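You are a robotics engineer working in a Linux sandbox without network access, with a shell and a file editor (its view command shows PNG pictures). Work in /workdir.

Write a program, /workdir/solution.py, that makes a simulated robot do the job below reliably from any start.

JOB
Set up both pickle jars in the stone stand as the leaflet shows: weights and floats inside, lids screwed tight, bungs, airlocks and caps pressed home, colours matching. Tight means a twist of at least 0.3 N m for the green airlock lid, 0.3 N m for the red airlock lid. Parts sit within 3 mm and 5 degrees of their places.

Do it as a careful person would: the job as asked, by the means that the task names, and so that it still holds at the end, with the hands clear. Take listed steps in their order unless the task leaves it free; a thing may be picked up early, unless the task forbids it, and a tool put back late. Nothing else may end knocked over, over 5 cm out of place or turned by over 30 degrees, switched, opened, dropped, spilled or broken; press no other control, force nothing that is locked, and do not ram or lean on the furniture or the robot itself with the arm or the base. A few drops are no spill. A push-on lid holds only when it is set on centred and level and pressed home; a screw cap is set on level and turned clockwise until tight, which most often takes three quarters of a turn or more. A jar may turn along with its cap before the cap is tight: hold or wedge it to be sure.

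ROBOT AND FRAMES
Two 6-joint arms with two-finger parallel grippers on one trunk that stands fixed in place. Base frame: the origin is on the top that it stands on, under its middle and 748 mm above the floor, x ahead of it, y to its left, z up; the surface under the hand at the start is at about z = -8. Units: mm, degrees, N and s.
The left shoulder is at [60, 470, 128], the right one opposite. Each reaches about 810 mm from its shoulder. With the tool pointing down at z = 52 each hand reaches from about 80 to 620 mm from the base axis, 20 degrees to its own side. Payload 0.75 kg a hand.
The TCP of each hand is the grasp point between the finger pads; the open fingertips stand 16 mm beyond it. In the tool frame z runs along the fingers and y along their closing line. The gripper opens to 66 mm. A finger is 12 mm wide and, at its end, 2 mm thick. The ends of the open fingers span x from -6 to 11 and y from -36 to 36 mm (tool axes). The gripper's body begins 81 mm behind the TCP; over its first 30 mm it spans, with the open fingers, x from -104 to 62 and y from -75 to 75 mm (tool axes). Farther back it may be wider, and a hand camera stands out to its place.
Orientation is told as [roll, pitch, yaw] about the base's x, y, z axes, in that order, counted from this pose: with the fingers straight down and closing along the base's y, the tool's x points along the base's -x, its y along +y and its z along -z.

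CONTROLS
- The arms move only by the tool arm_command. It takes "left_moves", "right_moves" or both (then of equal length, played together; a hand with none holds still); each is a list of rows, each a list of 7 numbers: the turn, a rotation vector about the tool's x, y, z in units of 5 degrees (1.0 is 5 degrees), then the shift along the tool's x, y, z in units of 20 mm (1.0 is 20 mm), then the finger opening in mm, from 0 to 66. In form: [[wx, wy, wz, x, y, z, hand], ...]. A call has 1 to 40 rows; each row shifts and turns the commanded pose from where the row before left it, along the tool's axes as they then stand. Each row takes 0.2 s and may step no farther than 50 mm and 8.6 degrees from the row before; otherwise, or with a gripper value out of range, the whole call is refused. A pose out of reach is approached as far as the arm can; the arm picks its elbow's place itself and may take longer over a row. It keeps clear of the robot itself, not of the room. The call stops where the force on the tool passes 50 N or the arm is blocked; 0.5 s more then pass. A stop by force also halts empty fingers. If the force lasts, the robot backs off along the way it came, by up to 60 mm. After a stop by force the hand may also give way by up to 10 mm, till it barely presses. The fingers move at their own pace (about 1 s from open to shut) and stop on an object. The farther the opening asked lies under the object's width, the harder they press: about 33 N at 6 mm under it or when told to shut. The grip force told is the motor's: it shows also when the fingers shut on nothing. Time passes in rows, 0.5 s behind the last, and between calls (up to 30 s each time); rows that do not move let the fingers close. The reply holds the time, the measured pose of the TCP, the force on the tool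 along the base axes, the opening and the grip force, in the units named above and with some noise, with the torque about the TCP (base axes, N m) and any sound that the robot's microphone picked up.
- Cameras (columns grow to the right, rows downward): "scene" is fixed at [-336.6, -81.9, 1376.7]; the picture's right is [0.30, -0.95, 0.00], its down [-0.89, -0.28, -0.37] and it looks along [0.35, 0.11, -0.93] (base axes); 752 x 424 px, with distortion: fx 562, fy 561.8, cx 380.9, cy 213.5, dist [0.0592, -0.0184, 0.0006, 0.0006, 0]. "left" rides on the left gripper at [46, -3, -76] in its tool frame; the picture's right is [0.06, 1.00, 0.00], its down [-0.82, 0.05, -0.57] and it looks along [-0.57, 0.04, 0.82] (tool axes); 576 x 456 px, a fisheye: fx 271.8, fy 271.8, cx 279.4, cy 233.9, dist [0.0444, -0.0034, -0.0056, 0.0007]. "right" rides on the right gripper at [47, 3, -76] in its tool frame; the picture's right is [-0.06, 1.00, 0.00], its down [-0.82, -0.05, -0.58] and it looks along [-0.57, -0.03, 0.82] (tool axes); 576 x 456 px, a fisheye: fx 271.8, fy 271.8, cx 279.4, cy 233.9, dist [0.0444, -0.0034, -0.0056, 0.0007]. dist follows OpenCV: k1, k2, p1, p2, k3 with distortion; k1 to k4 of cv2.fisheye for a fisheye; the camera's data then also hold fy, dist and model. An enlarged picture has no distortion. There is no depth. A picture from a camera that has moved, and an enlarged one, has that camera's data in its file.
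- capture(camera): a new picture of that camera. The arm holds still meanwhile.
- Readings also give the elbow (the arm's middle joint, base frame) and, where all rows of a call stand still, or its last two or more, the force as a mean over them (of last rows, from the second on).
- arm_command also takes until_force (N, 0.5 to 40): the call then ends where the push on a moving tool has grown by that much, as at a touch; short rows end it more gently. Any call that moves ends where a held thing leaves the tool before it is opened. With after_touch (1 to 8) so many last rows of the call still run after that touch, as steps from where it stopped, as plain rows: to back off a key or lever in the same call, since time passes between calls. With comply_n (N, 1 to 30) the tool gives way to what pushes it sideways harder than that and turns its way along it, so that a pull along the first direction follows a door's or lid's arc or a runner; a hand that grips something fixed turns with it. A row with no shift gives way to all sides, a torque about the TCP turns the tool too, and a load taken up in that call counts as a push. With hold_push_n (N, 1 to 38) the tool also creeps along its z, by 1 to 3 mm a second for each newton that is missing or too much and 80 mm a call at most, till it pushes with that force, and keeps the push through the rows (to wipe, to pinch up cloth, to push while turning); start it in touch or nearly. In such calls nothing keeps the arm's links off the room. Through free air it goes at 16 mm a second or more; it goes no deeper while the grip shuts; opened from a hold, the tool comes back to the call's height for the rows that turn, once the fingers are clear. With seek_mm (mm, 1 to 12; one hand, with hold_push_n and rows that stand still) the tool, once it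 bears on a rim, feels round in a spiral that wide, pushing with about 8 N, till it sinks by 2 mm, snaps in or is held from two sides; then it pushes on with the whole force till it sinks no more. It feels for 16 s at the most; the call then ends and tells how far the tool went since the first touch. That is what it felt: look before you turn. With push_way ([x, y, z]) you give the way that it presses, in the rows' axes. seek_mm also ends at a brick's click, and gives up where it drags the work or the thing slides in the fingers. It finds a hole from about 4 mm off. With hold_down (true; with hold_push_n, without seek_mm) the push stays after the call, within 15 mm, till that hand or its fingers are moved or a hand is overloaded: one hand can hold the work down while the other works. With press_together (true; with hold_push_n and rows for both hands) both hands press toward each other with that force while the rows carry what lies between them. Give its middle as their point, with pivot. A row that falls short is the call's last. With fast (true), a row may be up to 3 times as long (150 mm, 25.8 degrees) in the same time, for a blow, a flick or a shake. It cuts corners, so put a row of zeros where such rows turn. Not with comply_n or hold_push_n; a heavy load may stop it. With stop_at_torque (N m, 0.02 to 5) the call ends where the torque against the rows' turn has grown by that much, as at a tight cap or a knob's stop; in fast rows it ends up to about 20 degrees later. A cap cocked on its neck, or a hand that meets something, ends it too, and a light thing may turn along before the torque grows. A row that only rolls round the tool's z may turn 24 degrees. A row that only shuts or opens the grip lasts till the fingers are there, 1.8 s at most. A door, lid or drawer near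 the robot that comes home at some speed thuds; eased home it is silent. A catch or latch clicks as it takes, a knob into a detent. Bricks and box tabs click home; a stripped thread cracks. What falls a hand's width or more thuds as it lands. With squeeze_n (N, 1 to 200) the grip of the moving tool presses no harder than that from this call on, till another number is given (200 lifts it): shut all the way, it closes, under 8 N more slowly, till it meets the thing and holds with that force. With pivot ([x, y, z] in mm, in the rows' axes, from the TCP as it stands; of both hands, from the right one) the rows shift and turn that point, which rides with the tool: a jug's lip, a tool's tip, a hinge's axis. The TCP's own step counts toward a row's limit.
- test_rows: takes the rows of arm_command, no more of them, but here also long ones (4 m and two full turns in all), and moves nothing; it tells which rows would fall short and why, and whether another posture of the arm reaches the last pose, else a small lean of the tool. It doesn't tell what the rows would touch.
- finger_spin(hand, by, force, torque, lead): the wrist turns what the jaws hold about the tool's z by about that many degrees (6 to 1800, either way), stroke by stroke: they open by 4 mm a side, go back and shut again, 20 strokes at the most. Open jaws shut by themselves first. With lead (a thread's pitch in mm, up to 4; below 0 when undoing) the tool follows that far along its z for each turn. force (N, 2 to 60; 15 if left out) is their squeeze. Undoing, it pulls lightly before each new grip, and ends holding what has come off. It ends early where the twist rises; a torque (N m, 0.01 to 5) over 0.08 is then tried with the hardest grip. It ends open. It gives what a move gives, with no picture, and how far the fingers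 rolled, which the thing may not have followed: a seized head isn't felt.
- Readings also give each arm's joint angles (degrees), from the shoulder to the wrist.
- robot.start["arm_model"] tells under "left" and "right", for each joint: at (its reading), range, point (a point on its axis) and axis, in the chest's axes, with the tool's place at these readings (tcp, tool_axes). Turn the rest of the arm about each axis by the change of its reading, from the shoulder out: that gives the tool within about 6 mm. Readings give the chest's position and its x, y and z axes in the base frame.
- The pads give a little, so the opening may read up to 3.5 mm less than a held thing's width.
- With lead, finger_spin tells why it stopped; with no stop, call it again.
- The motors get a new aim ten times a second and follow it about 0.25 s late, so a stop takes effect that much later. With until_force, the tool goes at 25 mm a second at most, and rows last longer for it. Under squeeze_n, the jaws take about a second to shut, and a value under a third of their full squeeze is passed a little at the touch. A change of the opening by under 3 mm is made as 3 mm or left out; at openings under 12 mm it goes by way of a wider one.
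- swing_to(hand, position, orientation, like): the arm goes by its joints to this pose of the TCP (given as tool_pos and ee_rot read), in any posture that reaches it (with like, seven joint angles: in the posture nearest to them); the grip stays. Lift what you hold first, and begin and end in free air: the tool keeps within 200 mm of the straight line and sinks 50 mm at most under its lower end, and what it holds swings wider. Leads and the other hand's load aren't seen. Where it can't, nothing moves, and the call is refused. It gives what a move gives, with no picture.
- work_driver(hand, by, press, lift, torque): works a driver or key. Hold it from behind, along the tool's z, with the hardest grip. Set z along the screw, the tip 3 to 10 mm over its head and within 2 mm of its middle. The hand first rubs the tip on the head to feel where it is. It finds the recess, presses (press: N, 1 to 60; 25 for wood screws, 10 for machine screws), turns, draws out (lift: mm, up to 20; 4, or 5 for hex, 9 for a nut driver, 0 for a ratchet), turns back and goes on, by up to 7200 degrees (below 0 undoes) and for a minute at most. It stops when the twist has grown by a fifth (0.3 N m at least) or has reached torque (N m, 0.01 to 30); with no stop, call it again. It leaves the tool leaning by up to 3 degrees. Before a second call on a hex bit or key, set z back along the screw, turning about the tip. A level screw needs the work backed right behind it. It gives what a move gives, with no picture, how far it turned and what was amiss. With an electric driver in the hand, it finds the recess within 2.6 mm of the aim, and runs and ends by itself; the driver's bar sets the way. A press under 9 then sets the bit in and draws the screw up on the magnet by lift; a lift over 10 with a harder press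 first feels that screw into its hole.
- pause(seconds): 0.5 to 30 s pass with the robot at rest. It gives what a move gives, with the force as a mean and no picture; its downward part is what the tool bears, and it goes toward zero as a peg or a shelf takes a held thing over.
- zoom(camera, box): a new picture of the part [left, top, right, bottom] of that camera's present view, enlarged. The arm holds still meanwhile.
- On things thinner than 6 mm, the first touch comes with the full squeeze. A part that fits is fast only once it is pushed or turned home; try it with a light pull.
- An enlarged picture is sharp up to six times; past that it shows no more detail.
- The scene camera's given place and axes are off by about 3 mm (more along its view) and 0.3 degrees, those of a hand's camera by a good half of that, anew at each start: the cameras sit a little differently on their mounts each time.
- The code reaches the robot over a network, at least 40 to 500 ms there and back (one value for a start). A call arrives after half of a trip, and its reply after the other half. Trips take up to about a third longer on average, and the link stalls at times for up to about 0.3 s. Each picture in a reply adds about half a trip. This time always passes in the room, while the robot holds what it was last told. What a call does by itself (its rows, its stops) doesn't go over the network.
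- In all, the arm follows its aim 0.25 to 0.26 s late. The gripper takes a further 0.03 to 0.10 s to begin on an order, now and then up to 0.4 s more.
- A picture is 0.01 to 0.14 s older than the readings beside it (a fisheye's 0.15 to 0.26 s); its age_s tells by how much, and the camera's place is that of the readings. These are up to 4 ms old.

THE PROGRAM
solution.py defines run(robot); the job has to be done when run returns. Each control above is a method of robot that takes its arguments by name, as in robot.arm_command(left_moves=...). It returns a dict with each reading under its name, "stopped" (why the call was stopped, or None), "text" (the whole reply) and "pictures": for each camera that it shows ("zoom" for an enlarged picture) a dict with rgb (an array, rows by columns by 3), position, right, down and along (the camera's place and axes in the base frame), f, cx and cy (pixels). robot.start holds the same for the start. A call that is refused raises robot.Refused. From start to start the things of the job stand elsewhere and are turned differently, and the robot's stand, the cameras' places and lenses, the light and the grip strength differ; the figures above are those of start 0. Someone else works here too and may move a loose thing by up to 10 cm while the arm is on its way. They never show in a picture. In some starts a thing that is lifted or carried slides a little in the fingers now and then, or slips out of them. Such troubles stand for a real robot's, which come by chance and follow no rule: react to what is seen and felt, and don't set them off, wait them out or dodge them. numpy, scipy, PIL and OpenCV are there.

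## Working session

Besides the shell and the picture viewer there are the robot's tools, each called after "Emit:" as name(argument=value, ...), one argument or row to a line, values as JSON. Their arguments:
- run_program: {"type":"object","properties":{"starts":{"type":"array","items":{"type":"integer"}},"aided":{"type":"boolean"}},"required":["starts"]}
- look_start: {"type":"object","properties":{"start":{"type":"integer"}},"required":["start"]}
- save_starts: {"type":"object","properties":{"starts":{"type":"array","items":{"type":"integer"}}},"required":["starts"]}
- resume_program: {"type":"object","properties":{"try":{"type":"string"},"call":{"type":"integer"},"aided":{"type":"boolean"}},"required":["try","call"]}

Start 0 reads:
clock: 0.0
left_tool_pos: [407.4, 413.2, 266.8]
left_ee_rot: [0.0, 0.6, 0.0]
left_contact_force: [0.4, -0.6, 0.6]
left_ft_torque: [-0.02, 0.0, 0.01]
left_opening: 66.0
left_grasp_force: 0.0
left_joint angles: [9.3, -0.5, 0.0, 83.3, 0.1, 97.9, 9.2]
left_elbow: [116.1, 460.9, 429.0]
right_tool_pos: [289.9, -7.9, 211.1]
right_ee_rot: [-0.9, 0.5, 0.0]
right_contact_force: [-0.2, 0.6, 0.4]
right_ft_torque: [0.03, 0.0, 0.01]
right_opening: 66.0
right_grasp_force: 0.1
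right_joint angles: [63.5, 38.0, 0.0, 35.9, 0.0, 107.2, 63.5]
right_elbow: [163.1, -263.1, 327.9]
chest position: [0.1, 0.1, 128.2]
chest axes: [[1.0, 0.0001, 0.0], [-0.0001, 1.0, 0.0], [0.0, 0.0, 1.0]]
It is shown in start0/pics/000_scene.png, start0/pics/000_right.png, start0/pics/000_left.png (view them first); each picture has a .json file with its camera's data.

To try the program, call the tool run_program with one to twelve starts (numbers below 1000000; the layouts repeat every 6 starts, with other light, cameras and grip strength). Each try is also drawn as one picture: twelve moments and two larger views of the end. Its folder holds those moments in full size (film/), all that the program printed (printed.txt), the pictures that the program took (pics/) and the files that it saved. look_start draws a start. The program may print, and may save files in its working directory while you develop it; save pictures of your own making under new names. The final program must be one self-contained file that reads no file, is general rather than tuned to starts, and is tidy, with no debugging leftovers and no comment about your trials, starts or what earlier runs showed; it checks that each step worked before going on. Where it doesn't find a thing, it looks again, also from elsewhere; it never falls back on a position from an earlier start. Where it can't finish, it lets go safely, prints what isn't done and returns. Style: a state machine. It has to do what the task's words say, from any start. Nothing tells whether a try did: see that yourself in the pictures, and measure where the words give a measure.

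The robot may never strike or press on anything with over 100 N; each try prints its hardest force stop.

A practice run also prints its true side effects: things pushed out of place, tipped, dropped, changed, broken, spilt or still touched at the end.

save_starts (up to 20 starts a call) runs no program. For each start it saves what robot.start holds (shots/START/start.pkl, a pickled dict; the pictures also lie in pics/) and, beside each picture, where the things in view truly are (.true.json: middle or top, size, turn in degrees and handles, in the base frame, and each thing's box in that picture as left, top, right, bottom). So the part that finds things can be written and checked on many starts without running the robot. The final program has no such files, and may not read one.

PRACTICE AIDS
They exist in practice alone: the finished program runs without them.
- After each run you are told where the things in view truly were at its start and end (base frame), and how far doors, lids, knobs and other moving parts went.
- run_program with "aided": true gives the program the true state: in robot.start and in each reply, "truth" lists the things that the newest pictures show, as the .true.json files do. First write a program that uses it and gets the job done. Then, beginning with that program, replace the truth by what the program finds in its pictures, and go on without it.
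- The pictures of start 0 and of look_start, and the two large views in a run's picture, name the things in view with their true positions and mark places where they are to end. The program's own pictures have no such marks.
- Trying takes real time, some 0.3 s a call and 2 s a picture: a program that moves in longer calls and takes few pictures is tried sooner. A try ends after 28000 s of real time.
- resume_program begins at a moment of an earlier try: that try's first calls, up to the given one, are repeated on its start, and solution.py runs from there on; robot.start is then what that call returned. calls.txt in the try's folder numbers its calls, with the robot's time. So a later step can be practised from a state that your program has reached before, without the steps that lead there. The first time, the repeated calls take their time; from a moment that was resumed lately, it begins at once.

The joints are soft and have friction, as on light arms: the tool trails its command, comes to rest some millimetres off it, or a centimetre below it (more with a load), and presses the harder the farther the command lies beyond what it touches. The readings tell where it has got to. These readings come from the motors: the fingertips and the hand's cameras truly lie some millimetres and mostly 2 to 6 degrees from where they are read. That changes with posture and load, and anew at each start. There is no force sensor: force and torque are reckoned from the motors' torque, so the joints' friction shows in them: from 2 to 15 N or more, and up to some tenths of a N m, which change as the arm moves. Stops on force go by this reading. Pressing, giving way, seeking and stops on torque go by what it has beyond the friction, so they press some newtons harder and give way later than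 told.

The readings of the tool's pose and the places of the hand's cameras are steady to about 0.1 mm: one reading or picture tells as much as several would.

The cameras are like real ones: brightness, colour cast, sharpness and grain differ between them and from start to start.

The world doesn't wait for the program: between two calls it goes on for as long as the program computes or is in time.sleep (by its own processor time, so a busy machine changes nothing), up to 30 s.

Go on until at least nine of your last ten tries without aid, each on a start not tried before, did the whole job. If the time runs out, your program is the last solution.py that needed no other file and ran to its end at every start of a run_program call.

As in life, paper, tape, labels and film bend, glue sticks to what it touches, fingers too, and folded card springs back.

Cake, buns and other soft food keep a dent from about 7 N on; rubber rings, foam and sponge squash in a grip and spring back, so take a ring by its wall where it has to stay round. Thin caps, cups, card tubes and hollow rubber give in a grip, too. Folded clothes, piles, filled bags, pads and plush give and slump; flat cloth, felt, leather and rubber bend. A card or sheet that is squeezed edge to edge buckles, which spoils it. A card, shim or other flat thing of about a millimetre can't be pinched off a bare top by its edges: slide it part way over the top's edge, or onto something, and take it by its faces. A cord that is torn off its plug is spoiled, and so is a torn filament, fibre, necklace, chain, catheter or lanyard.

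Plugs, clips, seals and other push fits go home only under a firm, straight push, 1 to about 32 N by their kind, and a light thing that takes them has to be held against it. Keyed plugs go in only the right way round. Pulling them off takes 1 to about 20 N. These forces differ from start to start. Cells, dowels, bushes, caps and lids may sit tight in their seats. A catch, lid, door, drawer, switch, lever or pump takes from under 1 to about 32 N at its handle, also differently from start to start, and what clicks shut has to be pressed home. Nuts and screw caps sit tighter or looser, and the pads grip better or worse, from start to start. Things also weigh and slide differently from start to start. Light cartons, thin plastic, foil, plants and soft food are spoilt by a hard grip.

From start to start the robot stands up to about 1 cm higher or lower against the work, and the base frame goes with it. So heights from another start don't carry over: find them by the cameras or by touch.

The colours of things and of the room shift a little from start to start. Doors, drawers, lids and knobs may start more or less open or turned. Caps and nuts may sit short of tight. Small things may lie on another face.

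```bash
cd /workdir; ls -laR . | head -50; cat start0/pics/*.json; nproc; free -g; python3 -c "import cv2, scipy, numpy; print(cv2.__version__, scipy.__version__, numpy.__version__)"; python3 --version; pip list 2>/dev/null
```

```text
.:
total 16
drwxr-xr-x  4 agent agent 4096 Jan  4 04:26 .
drwxr-xr-x 22 root  root  4096 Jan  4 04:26 ..
drwxr-xr-x  2 agent agent 4096 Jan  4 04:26 pics
drwxr-xr-x  3 agent agent 4096 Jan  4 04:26 start0

./pics:
total 8
drwxr-xr-x 2 agent agent 4096 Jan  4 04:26 .
drwxr-xr-x 4 agent agent 4096 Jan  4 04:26 ..

./start0:
total 12
drwxr-xr-x 3 agent agent 4096 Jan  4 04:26 .
drwxr-xr-x 4 agent agent 4096 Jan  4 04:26 ..
drwxr-xr-x 2 agent agent 4096 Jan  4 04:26 pics

./start0/pics:
total 1196
drwxr-xr-x 2 agent agent   4096 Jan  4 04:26 .
drwxr-xr-x 3 agent agent   4096 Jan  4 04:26 ..
-rw-r--r-- 1 agent agent    269 Jan  1  1970 000_left.json
-rw-r--r-- 1 agent agent 292820 Jan  1  1970 000_left.png
-rw-r--r-- 1 agent agent    273 Jan  1  1970 000_right.json
-rw-r--r-- 1 agent agent 414812 Jan  1  1970 000_right.png
-rw-r--r-- 1 agent agent    274 Jan  1  1970 000_scene.json
-rw-r--r-- 1 agent agent 491462 Jan  1  1970 000_scene.png
{"position": [361.0, 410.5, 343.4], "right": [-0.0602, 0.9982, 0.0022], "down": [0.823, 0.0484, 0.566], "along": [0.5648, 0.036, -0.8244], "f": 271.8, "cx": 279.4, "cy": 233.9, "fy": 271.8, "dist": [0.0444, -0.0034, -0.0056, 0.0007], "model": "fisheye", "age_s": 0.223}{"position": [243.9, -4.2, 287.6], "right": [0.0589, 0.9981, -0.0162], "down": [0.8213, -0.0392, 0.5691], "along": [0.5675, -0.0467, -0.8221], "f": 271.8, "cx": 279.4, "cy": 233.9, "fy": 271.8, "dist": [0.0444, -0.0034, -0.0056, 0.0007], "model": "fisheye", "age_s": 0.158}{"position": [-336.6, -81.9, 1376.7], "right": [0.2994, -0.9541, 0.0], "down":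 [-0.8879, -0.2786, -0.3662], "along": [0.3494, 0.1096, -0.9305], "f": 562.0, "cx": 380.9, "cy": 213.5, "fy": 561.8, "dist": [0.0592, -0.0184, 0.0006, 0.0006, 0], "model": "radial", "age_s": 0.09}2
               total        used        free      shared  buff/cache   available
Mem:               3           0           3           0           0           3
Swap:              0           0           0
4.12.0 1.16.1 2.3.5
Python 3.13.15
```

View /workdir/start0/pics/000_scene.png

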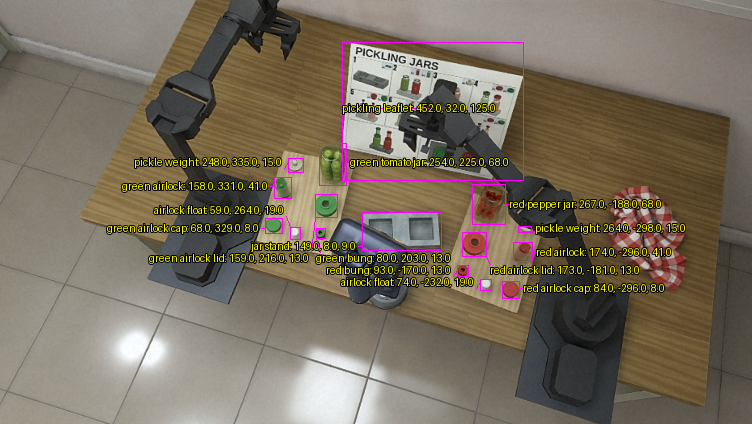

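View /workdir/start0/pics/000_right.png

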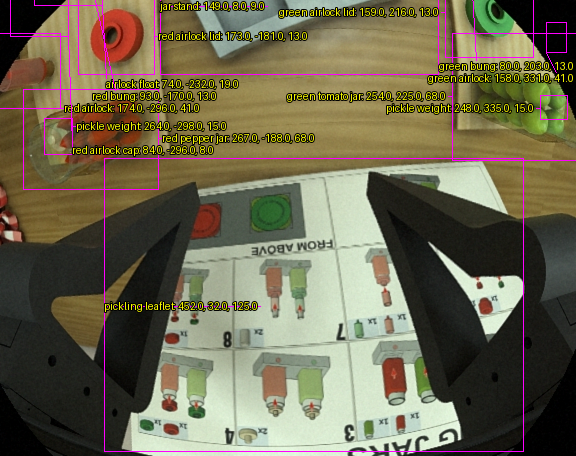

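View /workdir/start0/pics/000_left.png

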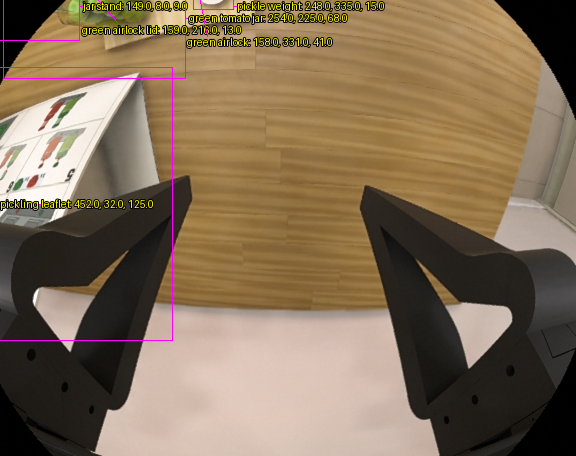

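Emit:
save_starts(
  starts=[0,1,2,3,4,5,6,7,8,9,10,11,12,13,14,15,16,17,18,19],
)

```text
shots/0: start.pkl, pics/000_scene.true.json, pics/000_right.true.json, pics/000_left.true.json
shots/1: start.pkl, pics/000_scene.true.json, pics/000_right.true.json, pics/000_left.true.json
shots/2: start.pkl, pics/000_scene.true.json, pics/000_right.true.json, pics/000_left.true.json
shots/3: start.pkl, pics/000_scene.true.json, pics/000_right.true.json, pics/000_left.true.json
shots/4: start.pkl, pics/000_scene.true.json, pics/000_right.true.json, pics/000_left.true.json
shots/5: start.pkl, pics/000_scene.true.json, pics/000_right.true.json, pics/000_left.true.json
shots/6: start.pkl, pics/000_scene.true.json, pics/000_right.true.json, pics/000_left.true.json
shots/7: start.pkl, pics/000_scene.true.json, pics/000_right.true.json, pics/000_left.true.json
shots/8: start.pkl, pics/000_scene.true.json, pics/000_right.true.json, pics/000_left.true.json
shots/9: start.pkl, pics/000_scene.true.json, pics/000_right.true.json, pics/000_left.true.json
shots/10: start.pkl, pics/000_scene.true.json, pics/000_right.true.json, pics/000_left.true.json
shots/11: start.pkl, pics/000_scene.true.json, pics/000_right.true.json, pics/000_left.true.json
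shots/12: start.pkl, pics/000_scene.true.json, pics/000_right.true.json, pics/000_left.true.json
shots/13: start.pkl, pics/000_scene.true.json, pics/000_right.true.json, pics/000_left.true.json
shots/14: start.pkl, pics/000_scene.true.json, pics/000_right.true.json, pics/000_left.true.json
shots/15: start.pkl, pics/000_scene.true.json, pics/000_right.true.json, pics/000_left.true.json
shots/16: start.pkl, pics/000_scene.true.json, pics/000_right.true.json, pics/000_left.true.json
shots/17: start.pkl, pics/000_scene.true.json, pics/000_right.true.json, pics/000_left.true.json
shots/18: start.pkl, pics/000_scene.true.json, pics/000_right.true.json, pics/000_left.true.json
shots/19: start.pkl, pics/000_scene.true.json, pics/000_right.true.json, pics/000_left.true.json
```

Emit:
look_start(
  start=1,
)

```text
clock: 0.0
left_tool_pos: [331.4, 125.5, 217.3]
left_ee_rot: [0.7, 0.4, 0.0]
left_contact_force: [0.1, 0.0, 0.4]
left_ft_torque: [0.0, 0.0, 0.01]
left_opening: 65.9
left_grasp_force: 0.0
left_joint angles: [51.8, 16.5, 0.0, 70.1, 0.0, 94.3, 51.7]
left_elbow: [148.0, 357.9, 398.7]
right_tool_pos: [325.6, -140.7, 264.5]
right_ee_rot: [-0.6, 0.5, 0.0]
right_contact_force: [-0.5, 0.5, -1.0]
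right_ft_torque: [-0.01, 0.01, 0.01]
right_opening: 65.9
right_grasp_force: 0.0
right_joint angles: [51.1, 14.3, 0.0, 64.1, 0.0, 102.4, 51.1]
right_elbow: [142.9, -367.1, 404.0]
chest position: [-0.1, -0.0, 128.2]
chest axes: [[1.0, 0.0001, 0.0], [-0.0001, 1.0, 0.0], [0.0, 0.0, 1.0]]
pictures: runs/002_start1/pics/000_scene.png, runs/002_start1/pics/000_right.png, runs/002_start1/pics/000_left.png
```

```bash
cd /workdir; ls -R shots/0; cat shots/0/pics/000_scene.true.json; python3 -c "
import pickle
s=pickle.load(open('shots/0/start.pkl','rb'))
for k,v in s.items():
    if k=='pictures':
        for c,p in v.items(): print(c,{a:(b.shape if hasattr(b,'shape') else b) for a,b in p.items()})
    else: print(k,repr(v))
"
```

```text
shots/0:
pics
start.pkl

shots/0/pics:
000_left.json
000_left.png
000_left.true.json
000_right.json
000_right.png
000_right.true.json
000_scene.json
000_scene.png
000_scene.true.json
{"time_s": 0.0, "things": [{"name": "jar stand", "centre": [149.0, 8.0, 9.0], "size": [196.0, 92.0, 34.0], "yaw": -71.0, "tilt": 0, "foot_top_z": [-8.0, 26.0], "box": [362, 212, 441, 250]}, {"name": "green tomato jar", "centre": [254.0, 225.0, 68.0], "size": [58.0, 58.0, 132.0], "yaw": -84.0, "tilt": 0, "foot_top_z": [2.0, 134.0], "box": [319, 143, 346, 185]}, {"name": "pickle weight", "centre": [248.0, 335.0, 15.0], "size": [38.0, 38.0, 26.0], "yaw": -84.0, "tilt": 0, "foot_top_z": [2.0, 28.0], "box": [288, 158, 303, 172]}, {"name": "airlock float", "centre": [59.0, 264.0, 19.0], "size": [22.0, 22.0, 34.0], "yaw": -84.0, "tilt": 0, "foot_top_z": [2.0, 36.0], "box": [290, 227, 300, 239]}, {"name": "red pepper jar", "centre": [267.0, -188.0, 68.0], "size": [58.0, 58.0, 132.0], "yaw": -94.0, "tilt": 0, "foot_top_z": [2.0, 134.0], "box": [472, 184, 505, 224]}, {"name":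 "pickle weight", "centre": [264.0, -298.0, 15.0], "size": [38.0, 38.0, 26.0], "yaw": -94.0, "tilt": 0, "foot_top_z": [2.0, 28.0], "box": [518, 226, 531, 232]}, {"name": "airlock float", "centre": [74.0, -232.0, 19.0], "size": [22.0, 22.0, 34.0], "yaw": -94.0, "tilt": 0, "foot_top_z": [2.0, 36.0], "box": [480, 279, 491, 290]}, {"name": "green airlock lid", "centre": [159.0, 216.0, 13.0], "size": [58.0, 58.0, 22.0], "yaw": -84.0, "tilt": 0, "foot_top_z": [2.0, 24.0], "box": [315, 194, 337, 217]}, {"name": "green bung", "centre": [80.0, 203.0, 13.0], "size": [25.0, 24.0, 19.0], "yaw": -84.0, "tilt": 0, "foot_top_z": [3.0, 22.0], "box": [316, 228, 325, 238]}, {"name": "green airlock", "centre": [158.0, 331.0, 41.0], "size": [33.0, 33.0, 73.0], "yaw": -84.0, "tilt": 0, "foot_top_z": [4.0, 77.0], "box": [274, 177, 291, 198]}, {"name": "green airlock cap", "centre": [68.0, 329.0, 8.0], "size": [39.0, 39.0, 12.0], "yaw": -84.0, "tilt": 0, "foot_top_z": [2.0, 14.0], "box": [265, 218, 282, 233]}, {"name": "red airlock lid", "centre": [173.0, -181.0, 13.0], "size": [58.0, 58.0, 22.0], "yaw": -94.0, "tilt": 0, "foot_top_z": [2.0, 24.0], "box": [462, 232, 486, 256]}, {"name": "red bung", "centre": [93.0, -170.0, 13.0], "size": [25.0, 24.0, 19.0], "yaw": -94.0, "tilt": 0, "foot_top_z": [3.0, 22.0], "box": [457, 265, 468, 276]}, {"name": "red airlock", "centre": [174.0, -296.0, 41.0], "size": [33.0, 33.0, 73.0], "yaw": -94.0, "tilt": 0, "foot_top_z": [4.0, 77.0], "box": [513, 242, 532, 261]}, {"name": "red airlock cap", "centre": [84.0, -296.0, 8.0], "size": [39.0, 39.0, 12.0], "yaw": -94.0, "tilt": 0, "foot_top_z": [2.0, 14.0], "box": [502, 281, 519, 298]}, {"name": "pickling leaflet", "centre": [452.0, 32.0, 125.0], "size": [420.0, 193.0, 265.0], "yaw": -86.0, "tilt": 0, "foot_top_z":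 [-8.0, 258.0], "box": [342, 42, 523, 180]}]}stopped None
text 'clock: 0.0\nleft_tool_pos: [407.4, 413.2, 266.8]\nleft_ee_rot: [0.0, 0.6, 0.0]\nleft_contact_force: [0.4, -0.6, 0.6]\nleft_ft_torque: [-0.02, 0.0, 0.01]\nleft_opening: 66.0\nleft_grasp_force: 0.0\nleft_joint angles: [9.3, -0.5, 0.0, 83.3, 0.1, 97.9, 9.2]\nleft_elbow: [116.1, 460.9, 429.0]\nright_tool_pos: [289.9, -7.9, 211.1]\nright_ee_rot: [-0.9, 0.5, 0.0]\nright_contact_force: [-0.2, 0.6, 0.4]\nright_ft_torque: [0.03, 0.0, 0.01]\nright_opening: 66.0\nright_grasp_force: 0.1\nright_joint angles: [63.5, 38.0, 0.0, 35.9, 0.0, 107.2, 63.5]\nright_elbow: [163.1, -263.1, 327.9]\nchest position: [0.1, 0.1, 128.2]\nchest axes: [[1.0, 0.0001, 0.0], [-0.0001, 1.0, 0.0], [0.0, 0.0, 1.0]]'
clock 0.0
left_tool_pos [407.4, 413.2, 266.8]
left_ee_rot [0.0, 0.6, 0.0]
left_contact_force [0.4, -0.6, 0.6]
left_ft_torque [-0.02, 0.0, 0.01]
left_opening 66.0
left_grasp_force 0.0
left_joint angles [9.3, -0.5, 0.0, 83.3, 0.1, 97.9, 9.2]
left_elbow [116.1, 460.9, 429.0]
right_tool_pos [289.9, -7.9, 211.1]
right_ee_rot [-0.9, 0.5, 0.0]
right_contact_force [-0.2, 0.6, 0.4]
right_ft_torque [0.03, 0.0, 0.01]
right_opening 66.0
right_grasp_force 0.1
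right_joint angles [63.5, 38.0, 0.0, 35.9, 0.0, 107.2, 63.5]
right_elbow [163.1, -263.1, 327.9]
chest position [0.1, 0.1, 128.2]
chest axes [[1.0, 0.0001, 0.0], [-0.0001, 1.0, 0.0], [0.0, 0.0, 1.0]]
scene {'position': (3,), 'right': (3,), 'down': (3,), 'along': (3,), 'f': 562.0, 'cx': 380.9, 'cy': 213.5, 'fy': 561.8, 'dist': (5,), 'model': 'radial', 'age_s': 0.09, 'rgb': (424, 752, 3)}
right {'position': (3,), 'right': (3,), 'down': (3,), 'along': (3,), 'f': 271.8, 'cx': 279.4, 'cy': 233.9, 'fy': 271.8, 'dist': (4,), 'model': 'fisheye', 'age_s': 0.158, 'rgb': (456, 576, 3)}
left {'position': (3,), 'right': (3,), 'down': (3,), 'along': (3,), 'f': 271.8, 'cx': 279.4, 'cy': 233.9, 'fy': 271.8, 'dist': (4,), 'model': 'fisheye', 'age_s': 0.223, 'rgb': (456, 576, 3)}
arm_model {'left': {'at': [9.28, -0.52, 0.0, 83.29, 0.07, 97.9, 9.24], 'range': [[-175.0, 175.0], [-104.0, 70.0], [0.0, 0.0], [2.0, 178.0], [-175.0, 175.0], [-105.0, 126.0], [-175.0, 175.0]], 'point': [[60.0, 470.0, -48.0], [60.0, 470.0, 0.0], [60.0, 470.0, 0.0], [116.1, 460.8, 300.6], [311.9, 428.9, 325.7], [409.8, 412.9, 338.3], [408.6, 412.9, 233.6]], 'axis': [[0.0, 0.0, -1.0], [0.1612, 0.9869, 0.0], [0.0, 0.0, 0.0], [0.1612, 0.9869, 0.0], [-0.9791, 0.1599, -0.1258], [0.1613, 0.9869, -0.0012], [0.0118, -0.0007, 0.9999]], 'slides': [False, False, False, False, False, False, False], 'tcp': [407.6, 413.0, 138.6], 'tool_axes': [[-0.9999, 0.0, 0.011], [0.0, 1.0, 0.0007], [-0.011, 0.0007, -0.9999]]}, 'right': {'at': [63.54, 37.99, 0.0, 35.91, 0.03, 107.17, 63.47], 'range': [[-175.0, 175.0], [-104.0, 70.0], [0.0, 0.0], [2.0, 178.0], [-175.0, 175.0], [-105.0, 126.0], [-175.0, 175.0]], 'point': [[60.0, -470.0, -48.0], [60.0, -470.0, 0.0], [60.0, -470.0, 0.0], [163.2, -262.7, 199.8], [248.8, -90.7, 255.3], [291.6, -4.7,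 283.0], [290.7, -6.4, 178.3]], 'axis': [[0.0, 0.0, 1.0], [-0.8952, 0.4456, 0.0], [0.0, 0.0, 0.0], [-0.8952, 0.4456, 0.0], [0.4281, 0.8601, 0.2774], [-0.8953, 0.4455, 0.0005], [-0.0087, -0.0164, -0.9998]], 'slides': [False, False, False, False, False, False, False], 'tcp': [290.0, -7.9, 83.3], 'tool_axes': [[-1.0, -0.0004, 0.008], [-0.0006, 0.9999, -0.0164], [-0.008, -0.0164, -0.9998]]}}
```

View /workdir/runs/002_start1/pics/000_scene.png

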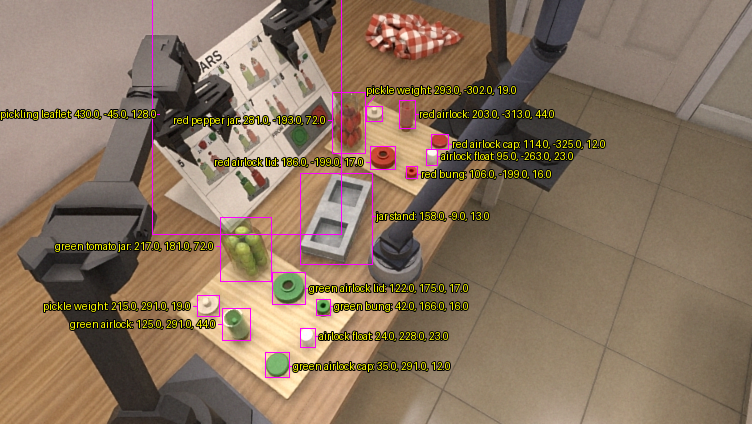

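```bash
cd /workdir; mkdir -p my; cat > my/sheet.py <<'E'
import pickle, numpy as np, cv2, json
ims=[]
for i in range(20):
    s=pickle.load(open(f'shots/{i}/start.pkl','rb'))
    p=s['pictures']['scene']
    print(i,p['rgb'].shape,p['position'],p['along'],p['f'],p['model'], {k:(v['rgb'].shape,v['f'],v['model']) for k,v in s['pictures'].items() if k!='scene'}, s['left_tool_pos'], s['right_tool_pos'])
    im=cv2.resize(p['rgb'][:,:,::-1],(752,424)).copy()
    cv2.putText(im,str(i),(10,30),0,1,(0,255,255),2)
    ims.append(im)
for k in range(3):
    a=ims[6*k:6*k+6]
    cv2.imwrite(f'my/sheet{k}.png',np.vstack([np.hstack(a[j:j+2]) for j in (0,2,4)]))
for i in range(20):
    t=json.load(open(f'shots/{i}/pics/000_scene.true.json'))
    print(i)
    for th in t['things']: print('   ',th['name'],th['centre'],th['size'],th['yaw'],th['tilt'],th['foot_top_z']) if i<8 else None
E
python3 my/sheet.py
```

```text
0 (424, 752, 3) [-336.6  -81.9 1376.7] [ 0.3494  0.1096 -0.9305] 562.0 radial {'right': ((456, 576, 3), 271.8, 'fisheye'), 'left': ((456, 576, 3), 271.8, 'fisheye')} [407.4, 413.2, 266.8] [289.9, -7.9, 211.1]
1 (424, 752, 3) [-281.4  410.8  850.2] [ 0.363  -0.4612 -0.8097] 487.8 radial {'right': ((456, 576, 3), 271.8, 'fisheye'), 'left': ((456, 576, 3), 271.8, 'fisheye')} [331.4, 125.5, 217.3] [325.6, -140.7, 264.5]
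2 (424, 752, 3) [-415.4 -491.4  870. ] [ 0.4595  0.5418 -0.7038] 495.3 radial {'right': ((456, 576, 3), 271.8, 'fisheye'), 'left': ((456, 576, 3), 271.8, 'fisheye')} [296.3, 350.1, 321.7] [395.0, -470.2, 204.1]
3 (424, 752, 3) [-248.4 -361.1  880.6] [ 0.3384  0.4452 -0.829 ] 416.6 radial {'right': ((456, 576, 3), 271.8, 'fisheye'), 'left': ((456, 576, 3), 271.8, 'fisheye')} [375.0, 184.6, 215.3] [346.2, -73.0, 214.2]
4 (424, 752, 3) [-336.  -610.7  660.2] [ 0.4031  0.6784 -0.6142] 464.9 radial {'right': ((456, 576, 3), 271.8, 'fisheye'), 'left': ((456, 576, 3), 271.8, 'fisheye')} [321.7, 148.2, 249.0] [327.5, -136.5, 217.2]
5 (424, 752, 3) [-440.3  851.9  965.1] [ 0.3686 -0.6698 -0.6446] 562.0 radial {'right': ((456, 576, 3), 271.8, 'fisheye'), 'left': ((456, 576, 3), 271.8, 'fisheye')} [346.9, 278.2, 282.0] [395.2, -470.0, 203.6]
6 (424, 752, 3) [-310.5  599.   694.7] [ 0.4154 -0.6306 -0.6556] 517.5 radial {'right': ((456, 576, 3), 271.8, 'fisheye'), 'left': ((456, 576, 3), 271.8, 'fisheye')} [306.3, 285.2, 292.0] [348.6, -63.7, 211.6]
7 (424, 752, 3) [-304.8  421.6  837.5] [ 0.3878 -0.4705 -0.7926] 496.3 radial {'right': ((456, 576, 3), 271.8, 'fisheye'), 'left': ((456, 576, 3), 271.8, 'fisheye')} [311.2, 170.2, 274.7] [341.6, -94.0, 238.8]
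8 (424, 752, 3) [-616.4 -676.1  950.5] [ 0.529   0.5764 -0.6228] 562.0 radial {'right': ((456, 576, 3), 271.8, 'fisheye'), 'left': ((456, 576, 3), 271.8, 'fisheye')} [341.5, 367.6, 311.0] [289.7, -14.0, 213.7]
9 (424, 752, 3) [-400.7 -552.4  613.2] [ 0.5249  0.6376 -0.5638] 478.1 radial {'right': ((456, 576, 3), 271.8, 'fisheye'), 'left': ((456, 576, 3), 271.8, 'fisheye')} [316.7, 159.0, 289.1] [344.2, -85.1, 214.5]
10 (424, 752, 3) [-288.4 -658.8  624.9] [ 0.3564  0.7297 -0.5836] 463.4 radial {'right': ((456, 576, 3), 271.8, 'fisheye'), 'left': ((456, 576, 3), 271.8, 'fisheye')} [331.2, 126.6, 259.2] [330.6, -127.9, 217.0]
11 (424, 752, 3) [-663.9 -706.   900.6] [ 0.5633  0.5792 -0.5893] 562.0 radial {'right': ((456, 576, 3), 271.8, 'fisheye'), 'left': ((456, 576, 3), 271.8, 'fisheye')} [395.2, 359.7, 268.8] [289.5, -14.3, 213.6]
12 (424, 752, 3) [-279.2  364.3  893. ] [ 0.3731 -0.3459 -0.8609] 509.6 radial {'right': ((456, 576, 3), 271.8, 'fisheye'), 'left': ((456, 576, 3), 271.8, 'fisheye')} [314.3, 276.5, 333.1] [290.0, -6.7, 211.6]
13 (424, 752, 3) [-696.4  931.  1211.1] [ 0.4572 -0.5817 -0.6727] 562.0 radial {'right': ((456, 576, 3), 271.8, 'fisheye'), 'left': ((456, 576, 3), 271.8, 'fisheye')} [372.0, 192.1, 217.6] [341.3, -94.4, 248.7]
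14 (424, 752, 3) [-503.5 -480.3  650.7] [ 0.5951  0.5716 -0.565 ] 530.5 radial {'right': ((456, 576, 3), 271.8, 'fisheye'), 'left': ((456, 576, 3), 271.8, 'fisheye')} [424.4, 400.3, 253.2] [353.5, -26.0, 214.5]
15 (424, 752, 3) [-524.5 -437.5  592.2] [ 0.6583  0.5306 -0.534 ] 534.1 radial {'right': ((456, 576, 3), 271.8, 'fisheye'), 'left': ((456, 576, 3), 271.8, 'fisheye')} [315.4, 161.6, 239.5] [283.6, -61.3, 240.4]
16 (424, 752, 3) [-564.7  744.5  870. ] [ 0.4639 -0.6302 -0.6226] 562.0 radial {'right': ((456, 576, 3), 271.8, 'fisheye'), 'left': ((456, 576, 3), 271.8, 'fisheye')} [367.9, 199.3, 217.9] [335.3, -115.0, 216.7]
17 (424, 752, 3) [-468.8  726.7 1005.2] [ 0.4002 -0.5714 -0.7164] 562.0 radial {'right': ((456, 576, 3), 271.8, 'fisheye'), 'left': ((456, 576, 3), 271.8, 'fisheye')} [281.7, 215.6, 296.2] [290.1, -4.0, 213.4]
18 (424, 752, 3) [-229.  -425.   863.6] [ 0.3225  0.5047 -0.8008] 429.0 radial {'right': ((456, 576, 3), 271.8, 'fisheye'), 'left': ((456, 576, 3), 271.8, 'fisheye')} [285.9, 209.2, 287.6] [350.1, -53.4, 211.7]
19 (424, 752, 3) [-231.5  509.8  812.1] [ 0.3276 -0.546  -0.7711] 472.4 radial {'right': ((456, 576, 3), 271.8, 'fisheye'), 'left': ((456, 576, 3), 271.8, 'fisheye')} [303.7, 183.5, 299.4] [329.4, -129.8, 217.1]
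0
    jar stand [149.0, 8.0, 9.0] [196.0, 92.0, 34.0] -71.0 0 [-8.0, 26.0]
    green tomato jar [254.0, 225.0, 68.0] [58.0, 58.0, 132.0] -84.0 0 [2.0, 134.0]
    pickle weight [248.0, 335.0, 15.0] [38.0, 38.0, 26.0] -84.0 0 [2.0, 28.0]
    airlock float [59.0, 264.0, 19.0] [22.0, 22.0, 34.0] -84.0 0 [2.0, 36.0]
    red pepper jar [267.0, -188.0, 68.0] [58.0, 58.0, 132.0] -94.0 0 [2.0, 134.0]
    pickle weight [264.0, -298.0, 15.0] [38.0, 38.0, 26.0] -94.0 0 [2.0, 28.0]
    airlock float [74.0, -232.0, 19.0] [22.0, 22.0, 34.0] -94.0 0 [2.0, 36.0]
    green airlock lid [159.0, 216.0, 13.0] [58.0, 58.0, 22.0] -84.0 0 [2.0, 24.0]
    green bung [80.0, 203.0, 13.0] [25.0, 24.0, 19.0] -84.0 0 [3.0, 22.0]
    green airlock [158.0, 331.0, 41.0] [33.0, 33.0, 73.0] -84.0 0 [4.0, 77.0]
    green airlock cap [68.0, 329.0, 8.0] [39.0, 39.0, 12.0] -84.0 0 [2.0, 14.0]
    red airlock lid [173.0, -181.0, 13.0] [58.0, 58.0, 22.0] -94.0 0 [2.0, 24.0]
    red bung [93.0, -170.0, 13.0] [25.0, 24.0, 19.0] -94.0 0 [3.0, 22.0]
    red airlock [174.0, -296.0, 41.0] [33.0, 33.0, 73.0] -94.0 0 [4.0, 77.0]
    red airlock cap [84.0, -296.0, 8.0] [39.0, 39.0, 12.0] -94.0 0 [2.0, 14.0]
    pickling leaflet [452.0, 32.0, 125.0] [420.0, 193.0, 265.0] -86.0 0 [-8.0, 258.0]
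1
    jar stand [158.0, -9.0, 13.0] [196.0, 92.0, 34.0] -68.0 0 [-4.0, 30.0]
    green tomato jar [217.0, 181.0, 72.0] [58.0, 58.0, 132.0] -87.0 0 [6.0, 138.0]
    pickle weight [215.0, 291.0, 19.0] [38.0, 38.0, 26.0] -87.0 0 [6.0, 32.0]
    airlock float [24.0, 228.0, 23.0] [22.0, 22.0, 34.0] -87.0 0 [6.0, 40.0]
    red pepper jar [281.0, -193.0, 72.0] [58.0, 58.0, 132.0] -86.0 0 [6.0, 138.0]
    pickle weight [293.0, -302.0, 19.0] [38.0, 38.0, 26.0] -86.0 0 [6.0, 32.0]
    airlock float [95.0, -263.0, 23.0] [22.0, 22.0, 34.0] -86.0 0 [6.0, 40.0]
    green airlock lid [122.0, 175.0, 17.0] [58.0, 58.0, 22.0] -87.0 0 [6.0, 28.0]
    green bung [42.0, 166.0, 16.0] [25.0, 24.0, 19.0] -87.0 0 [7.0, 26.0]
    green airlock [125.0, 291.0, 44.0] [33.0, 33.0, 73.0] -87.0 0 [8.0, 81.0]
    green airlock cap [35.0, 291.0, 12.0] [39.0, 39.0, 12.0] -87.0 0 [6.0, 18.0]
    red airlock lid [186.0, -199.0, 17.0] [58.0, 58.0, 22.0] -86.0 0 [6.0, 28.0]
    red bung [106.0, -199.0, 16.0] [25.0, 24.0, 19.0] -86.0 0 [7.0, 26.0]
    red airlock [203.0, -313.0, 44.0] [33.0, 33.0, 73.0] -86.0 0 [8.0, 81.0]
    red airlock cap [114.0, -325.0, 12.0] [39.0, 39.0, 12.0] -86.0 0 [6.0, 18.0]
    pickling leaflet [430.0, -45.0, 128.0] [420.0, 193.0, 265.0] -84.0 0 [-4.0, 261.0]
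2
    jar stand [164.0, 13.0, 10.0] [196.0, 92.0, 34.0] -69.0 0 [-7.0, 27.0]
    green tomato jar [236.0, 210.0, 69.0] [58.0, 58.0, 132.0] -91.0 0 [3.0, 135.0]
    pickle weight [243.0, 320.0, 16.0] [38.0, 38.0, 26.0] -91.0 0 [3.0, 29.0]
    airlock float [47.0, 270.0, 20.0] [22.0, 22.0, 34.0] -91.0 0 [3.0, 37.0]
    red pepper jar [211.0, -168.0, 69.0] [58.0, 58.0, 132.0] -94.0 0 [3.0, 135.0]
    pickle weight [208.0, -278.0, 16.0] [38.0, 38.0, 26.0] -94.0 0 [3.0, 29.0]
    airlock float [17.0, -211.0, 20.0] [22.0, 22.0, 34.0] -94.0 0 [3.0, 37.0]
    green airlock lid [141.0, 211.0, 14.0] [58.0, 58.0, 22.0] -91.0 0 [3.0, 25.0]
    green bung [61.0, 207.0, 14.0] [25.0, 24.0, 19.0] -91.0 0 [4.0, 23.0]
    green airlock [153.0, 326.0, 42.0] [33.0, 33.0, 73.0] -91.0 0 [5.0, 78.0]
    green airlock cap [63.0, 333.0, 9.0] [39.0, 39.0, 12.0] -91.0 0 [3.0, 15.0]
    red airlock lid [117.0, -160.0, 14.0] [58.0, 58.0, 22.0] -94.0 0 [3.0, 25.0]
    red bung [37.0, -149.0, 14.0] [25.0, 24.0, 19.0] -94.0 0 [4.0, 23.0]
    red airlock [118.0, -276.0, 42.0] [33.0, 33.0, 73.0] -94.0 0 [5.0, 78.0]
    red airlock cap [27.0, -275.0, 9.0] [39.0, 39.0, 12.0] -94.0 0 [3.0, 15.0]Traceback (most recent call last):
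  File "/workdir/my/sheet.py", line 16, in <module>
    for th in t['things']: print('   ',th['name'],th['centre'],th['size'],th['yaw'],th['tilt'],th['foot_top_z']) if i<8 else None
                                                               ~~^^^^^^^^
KeyError: 'size'
```

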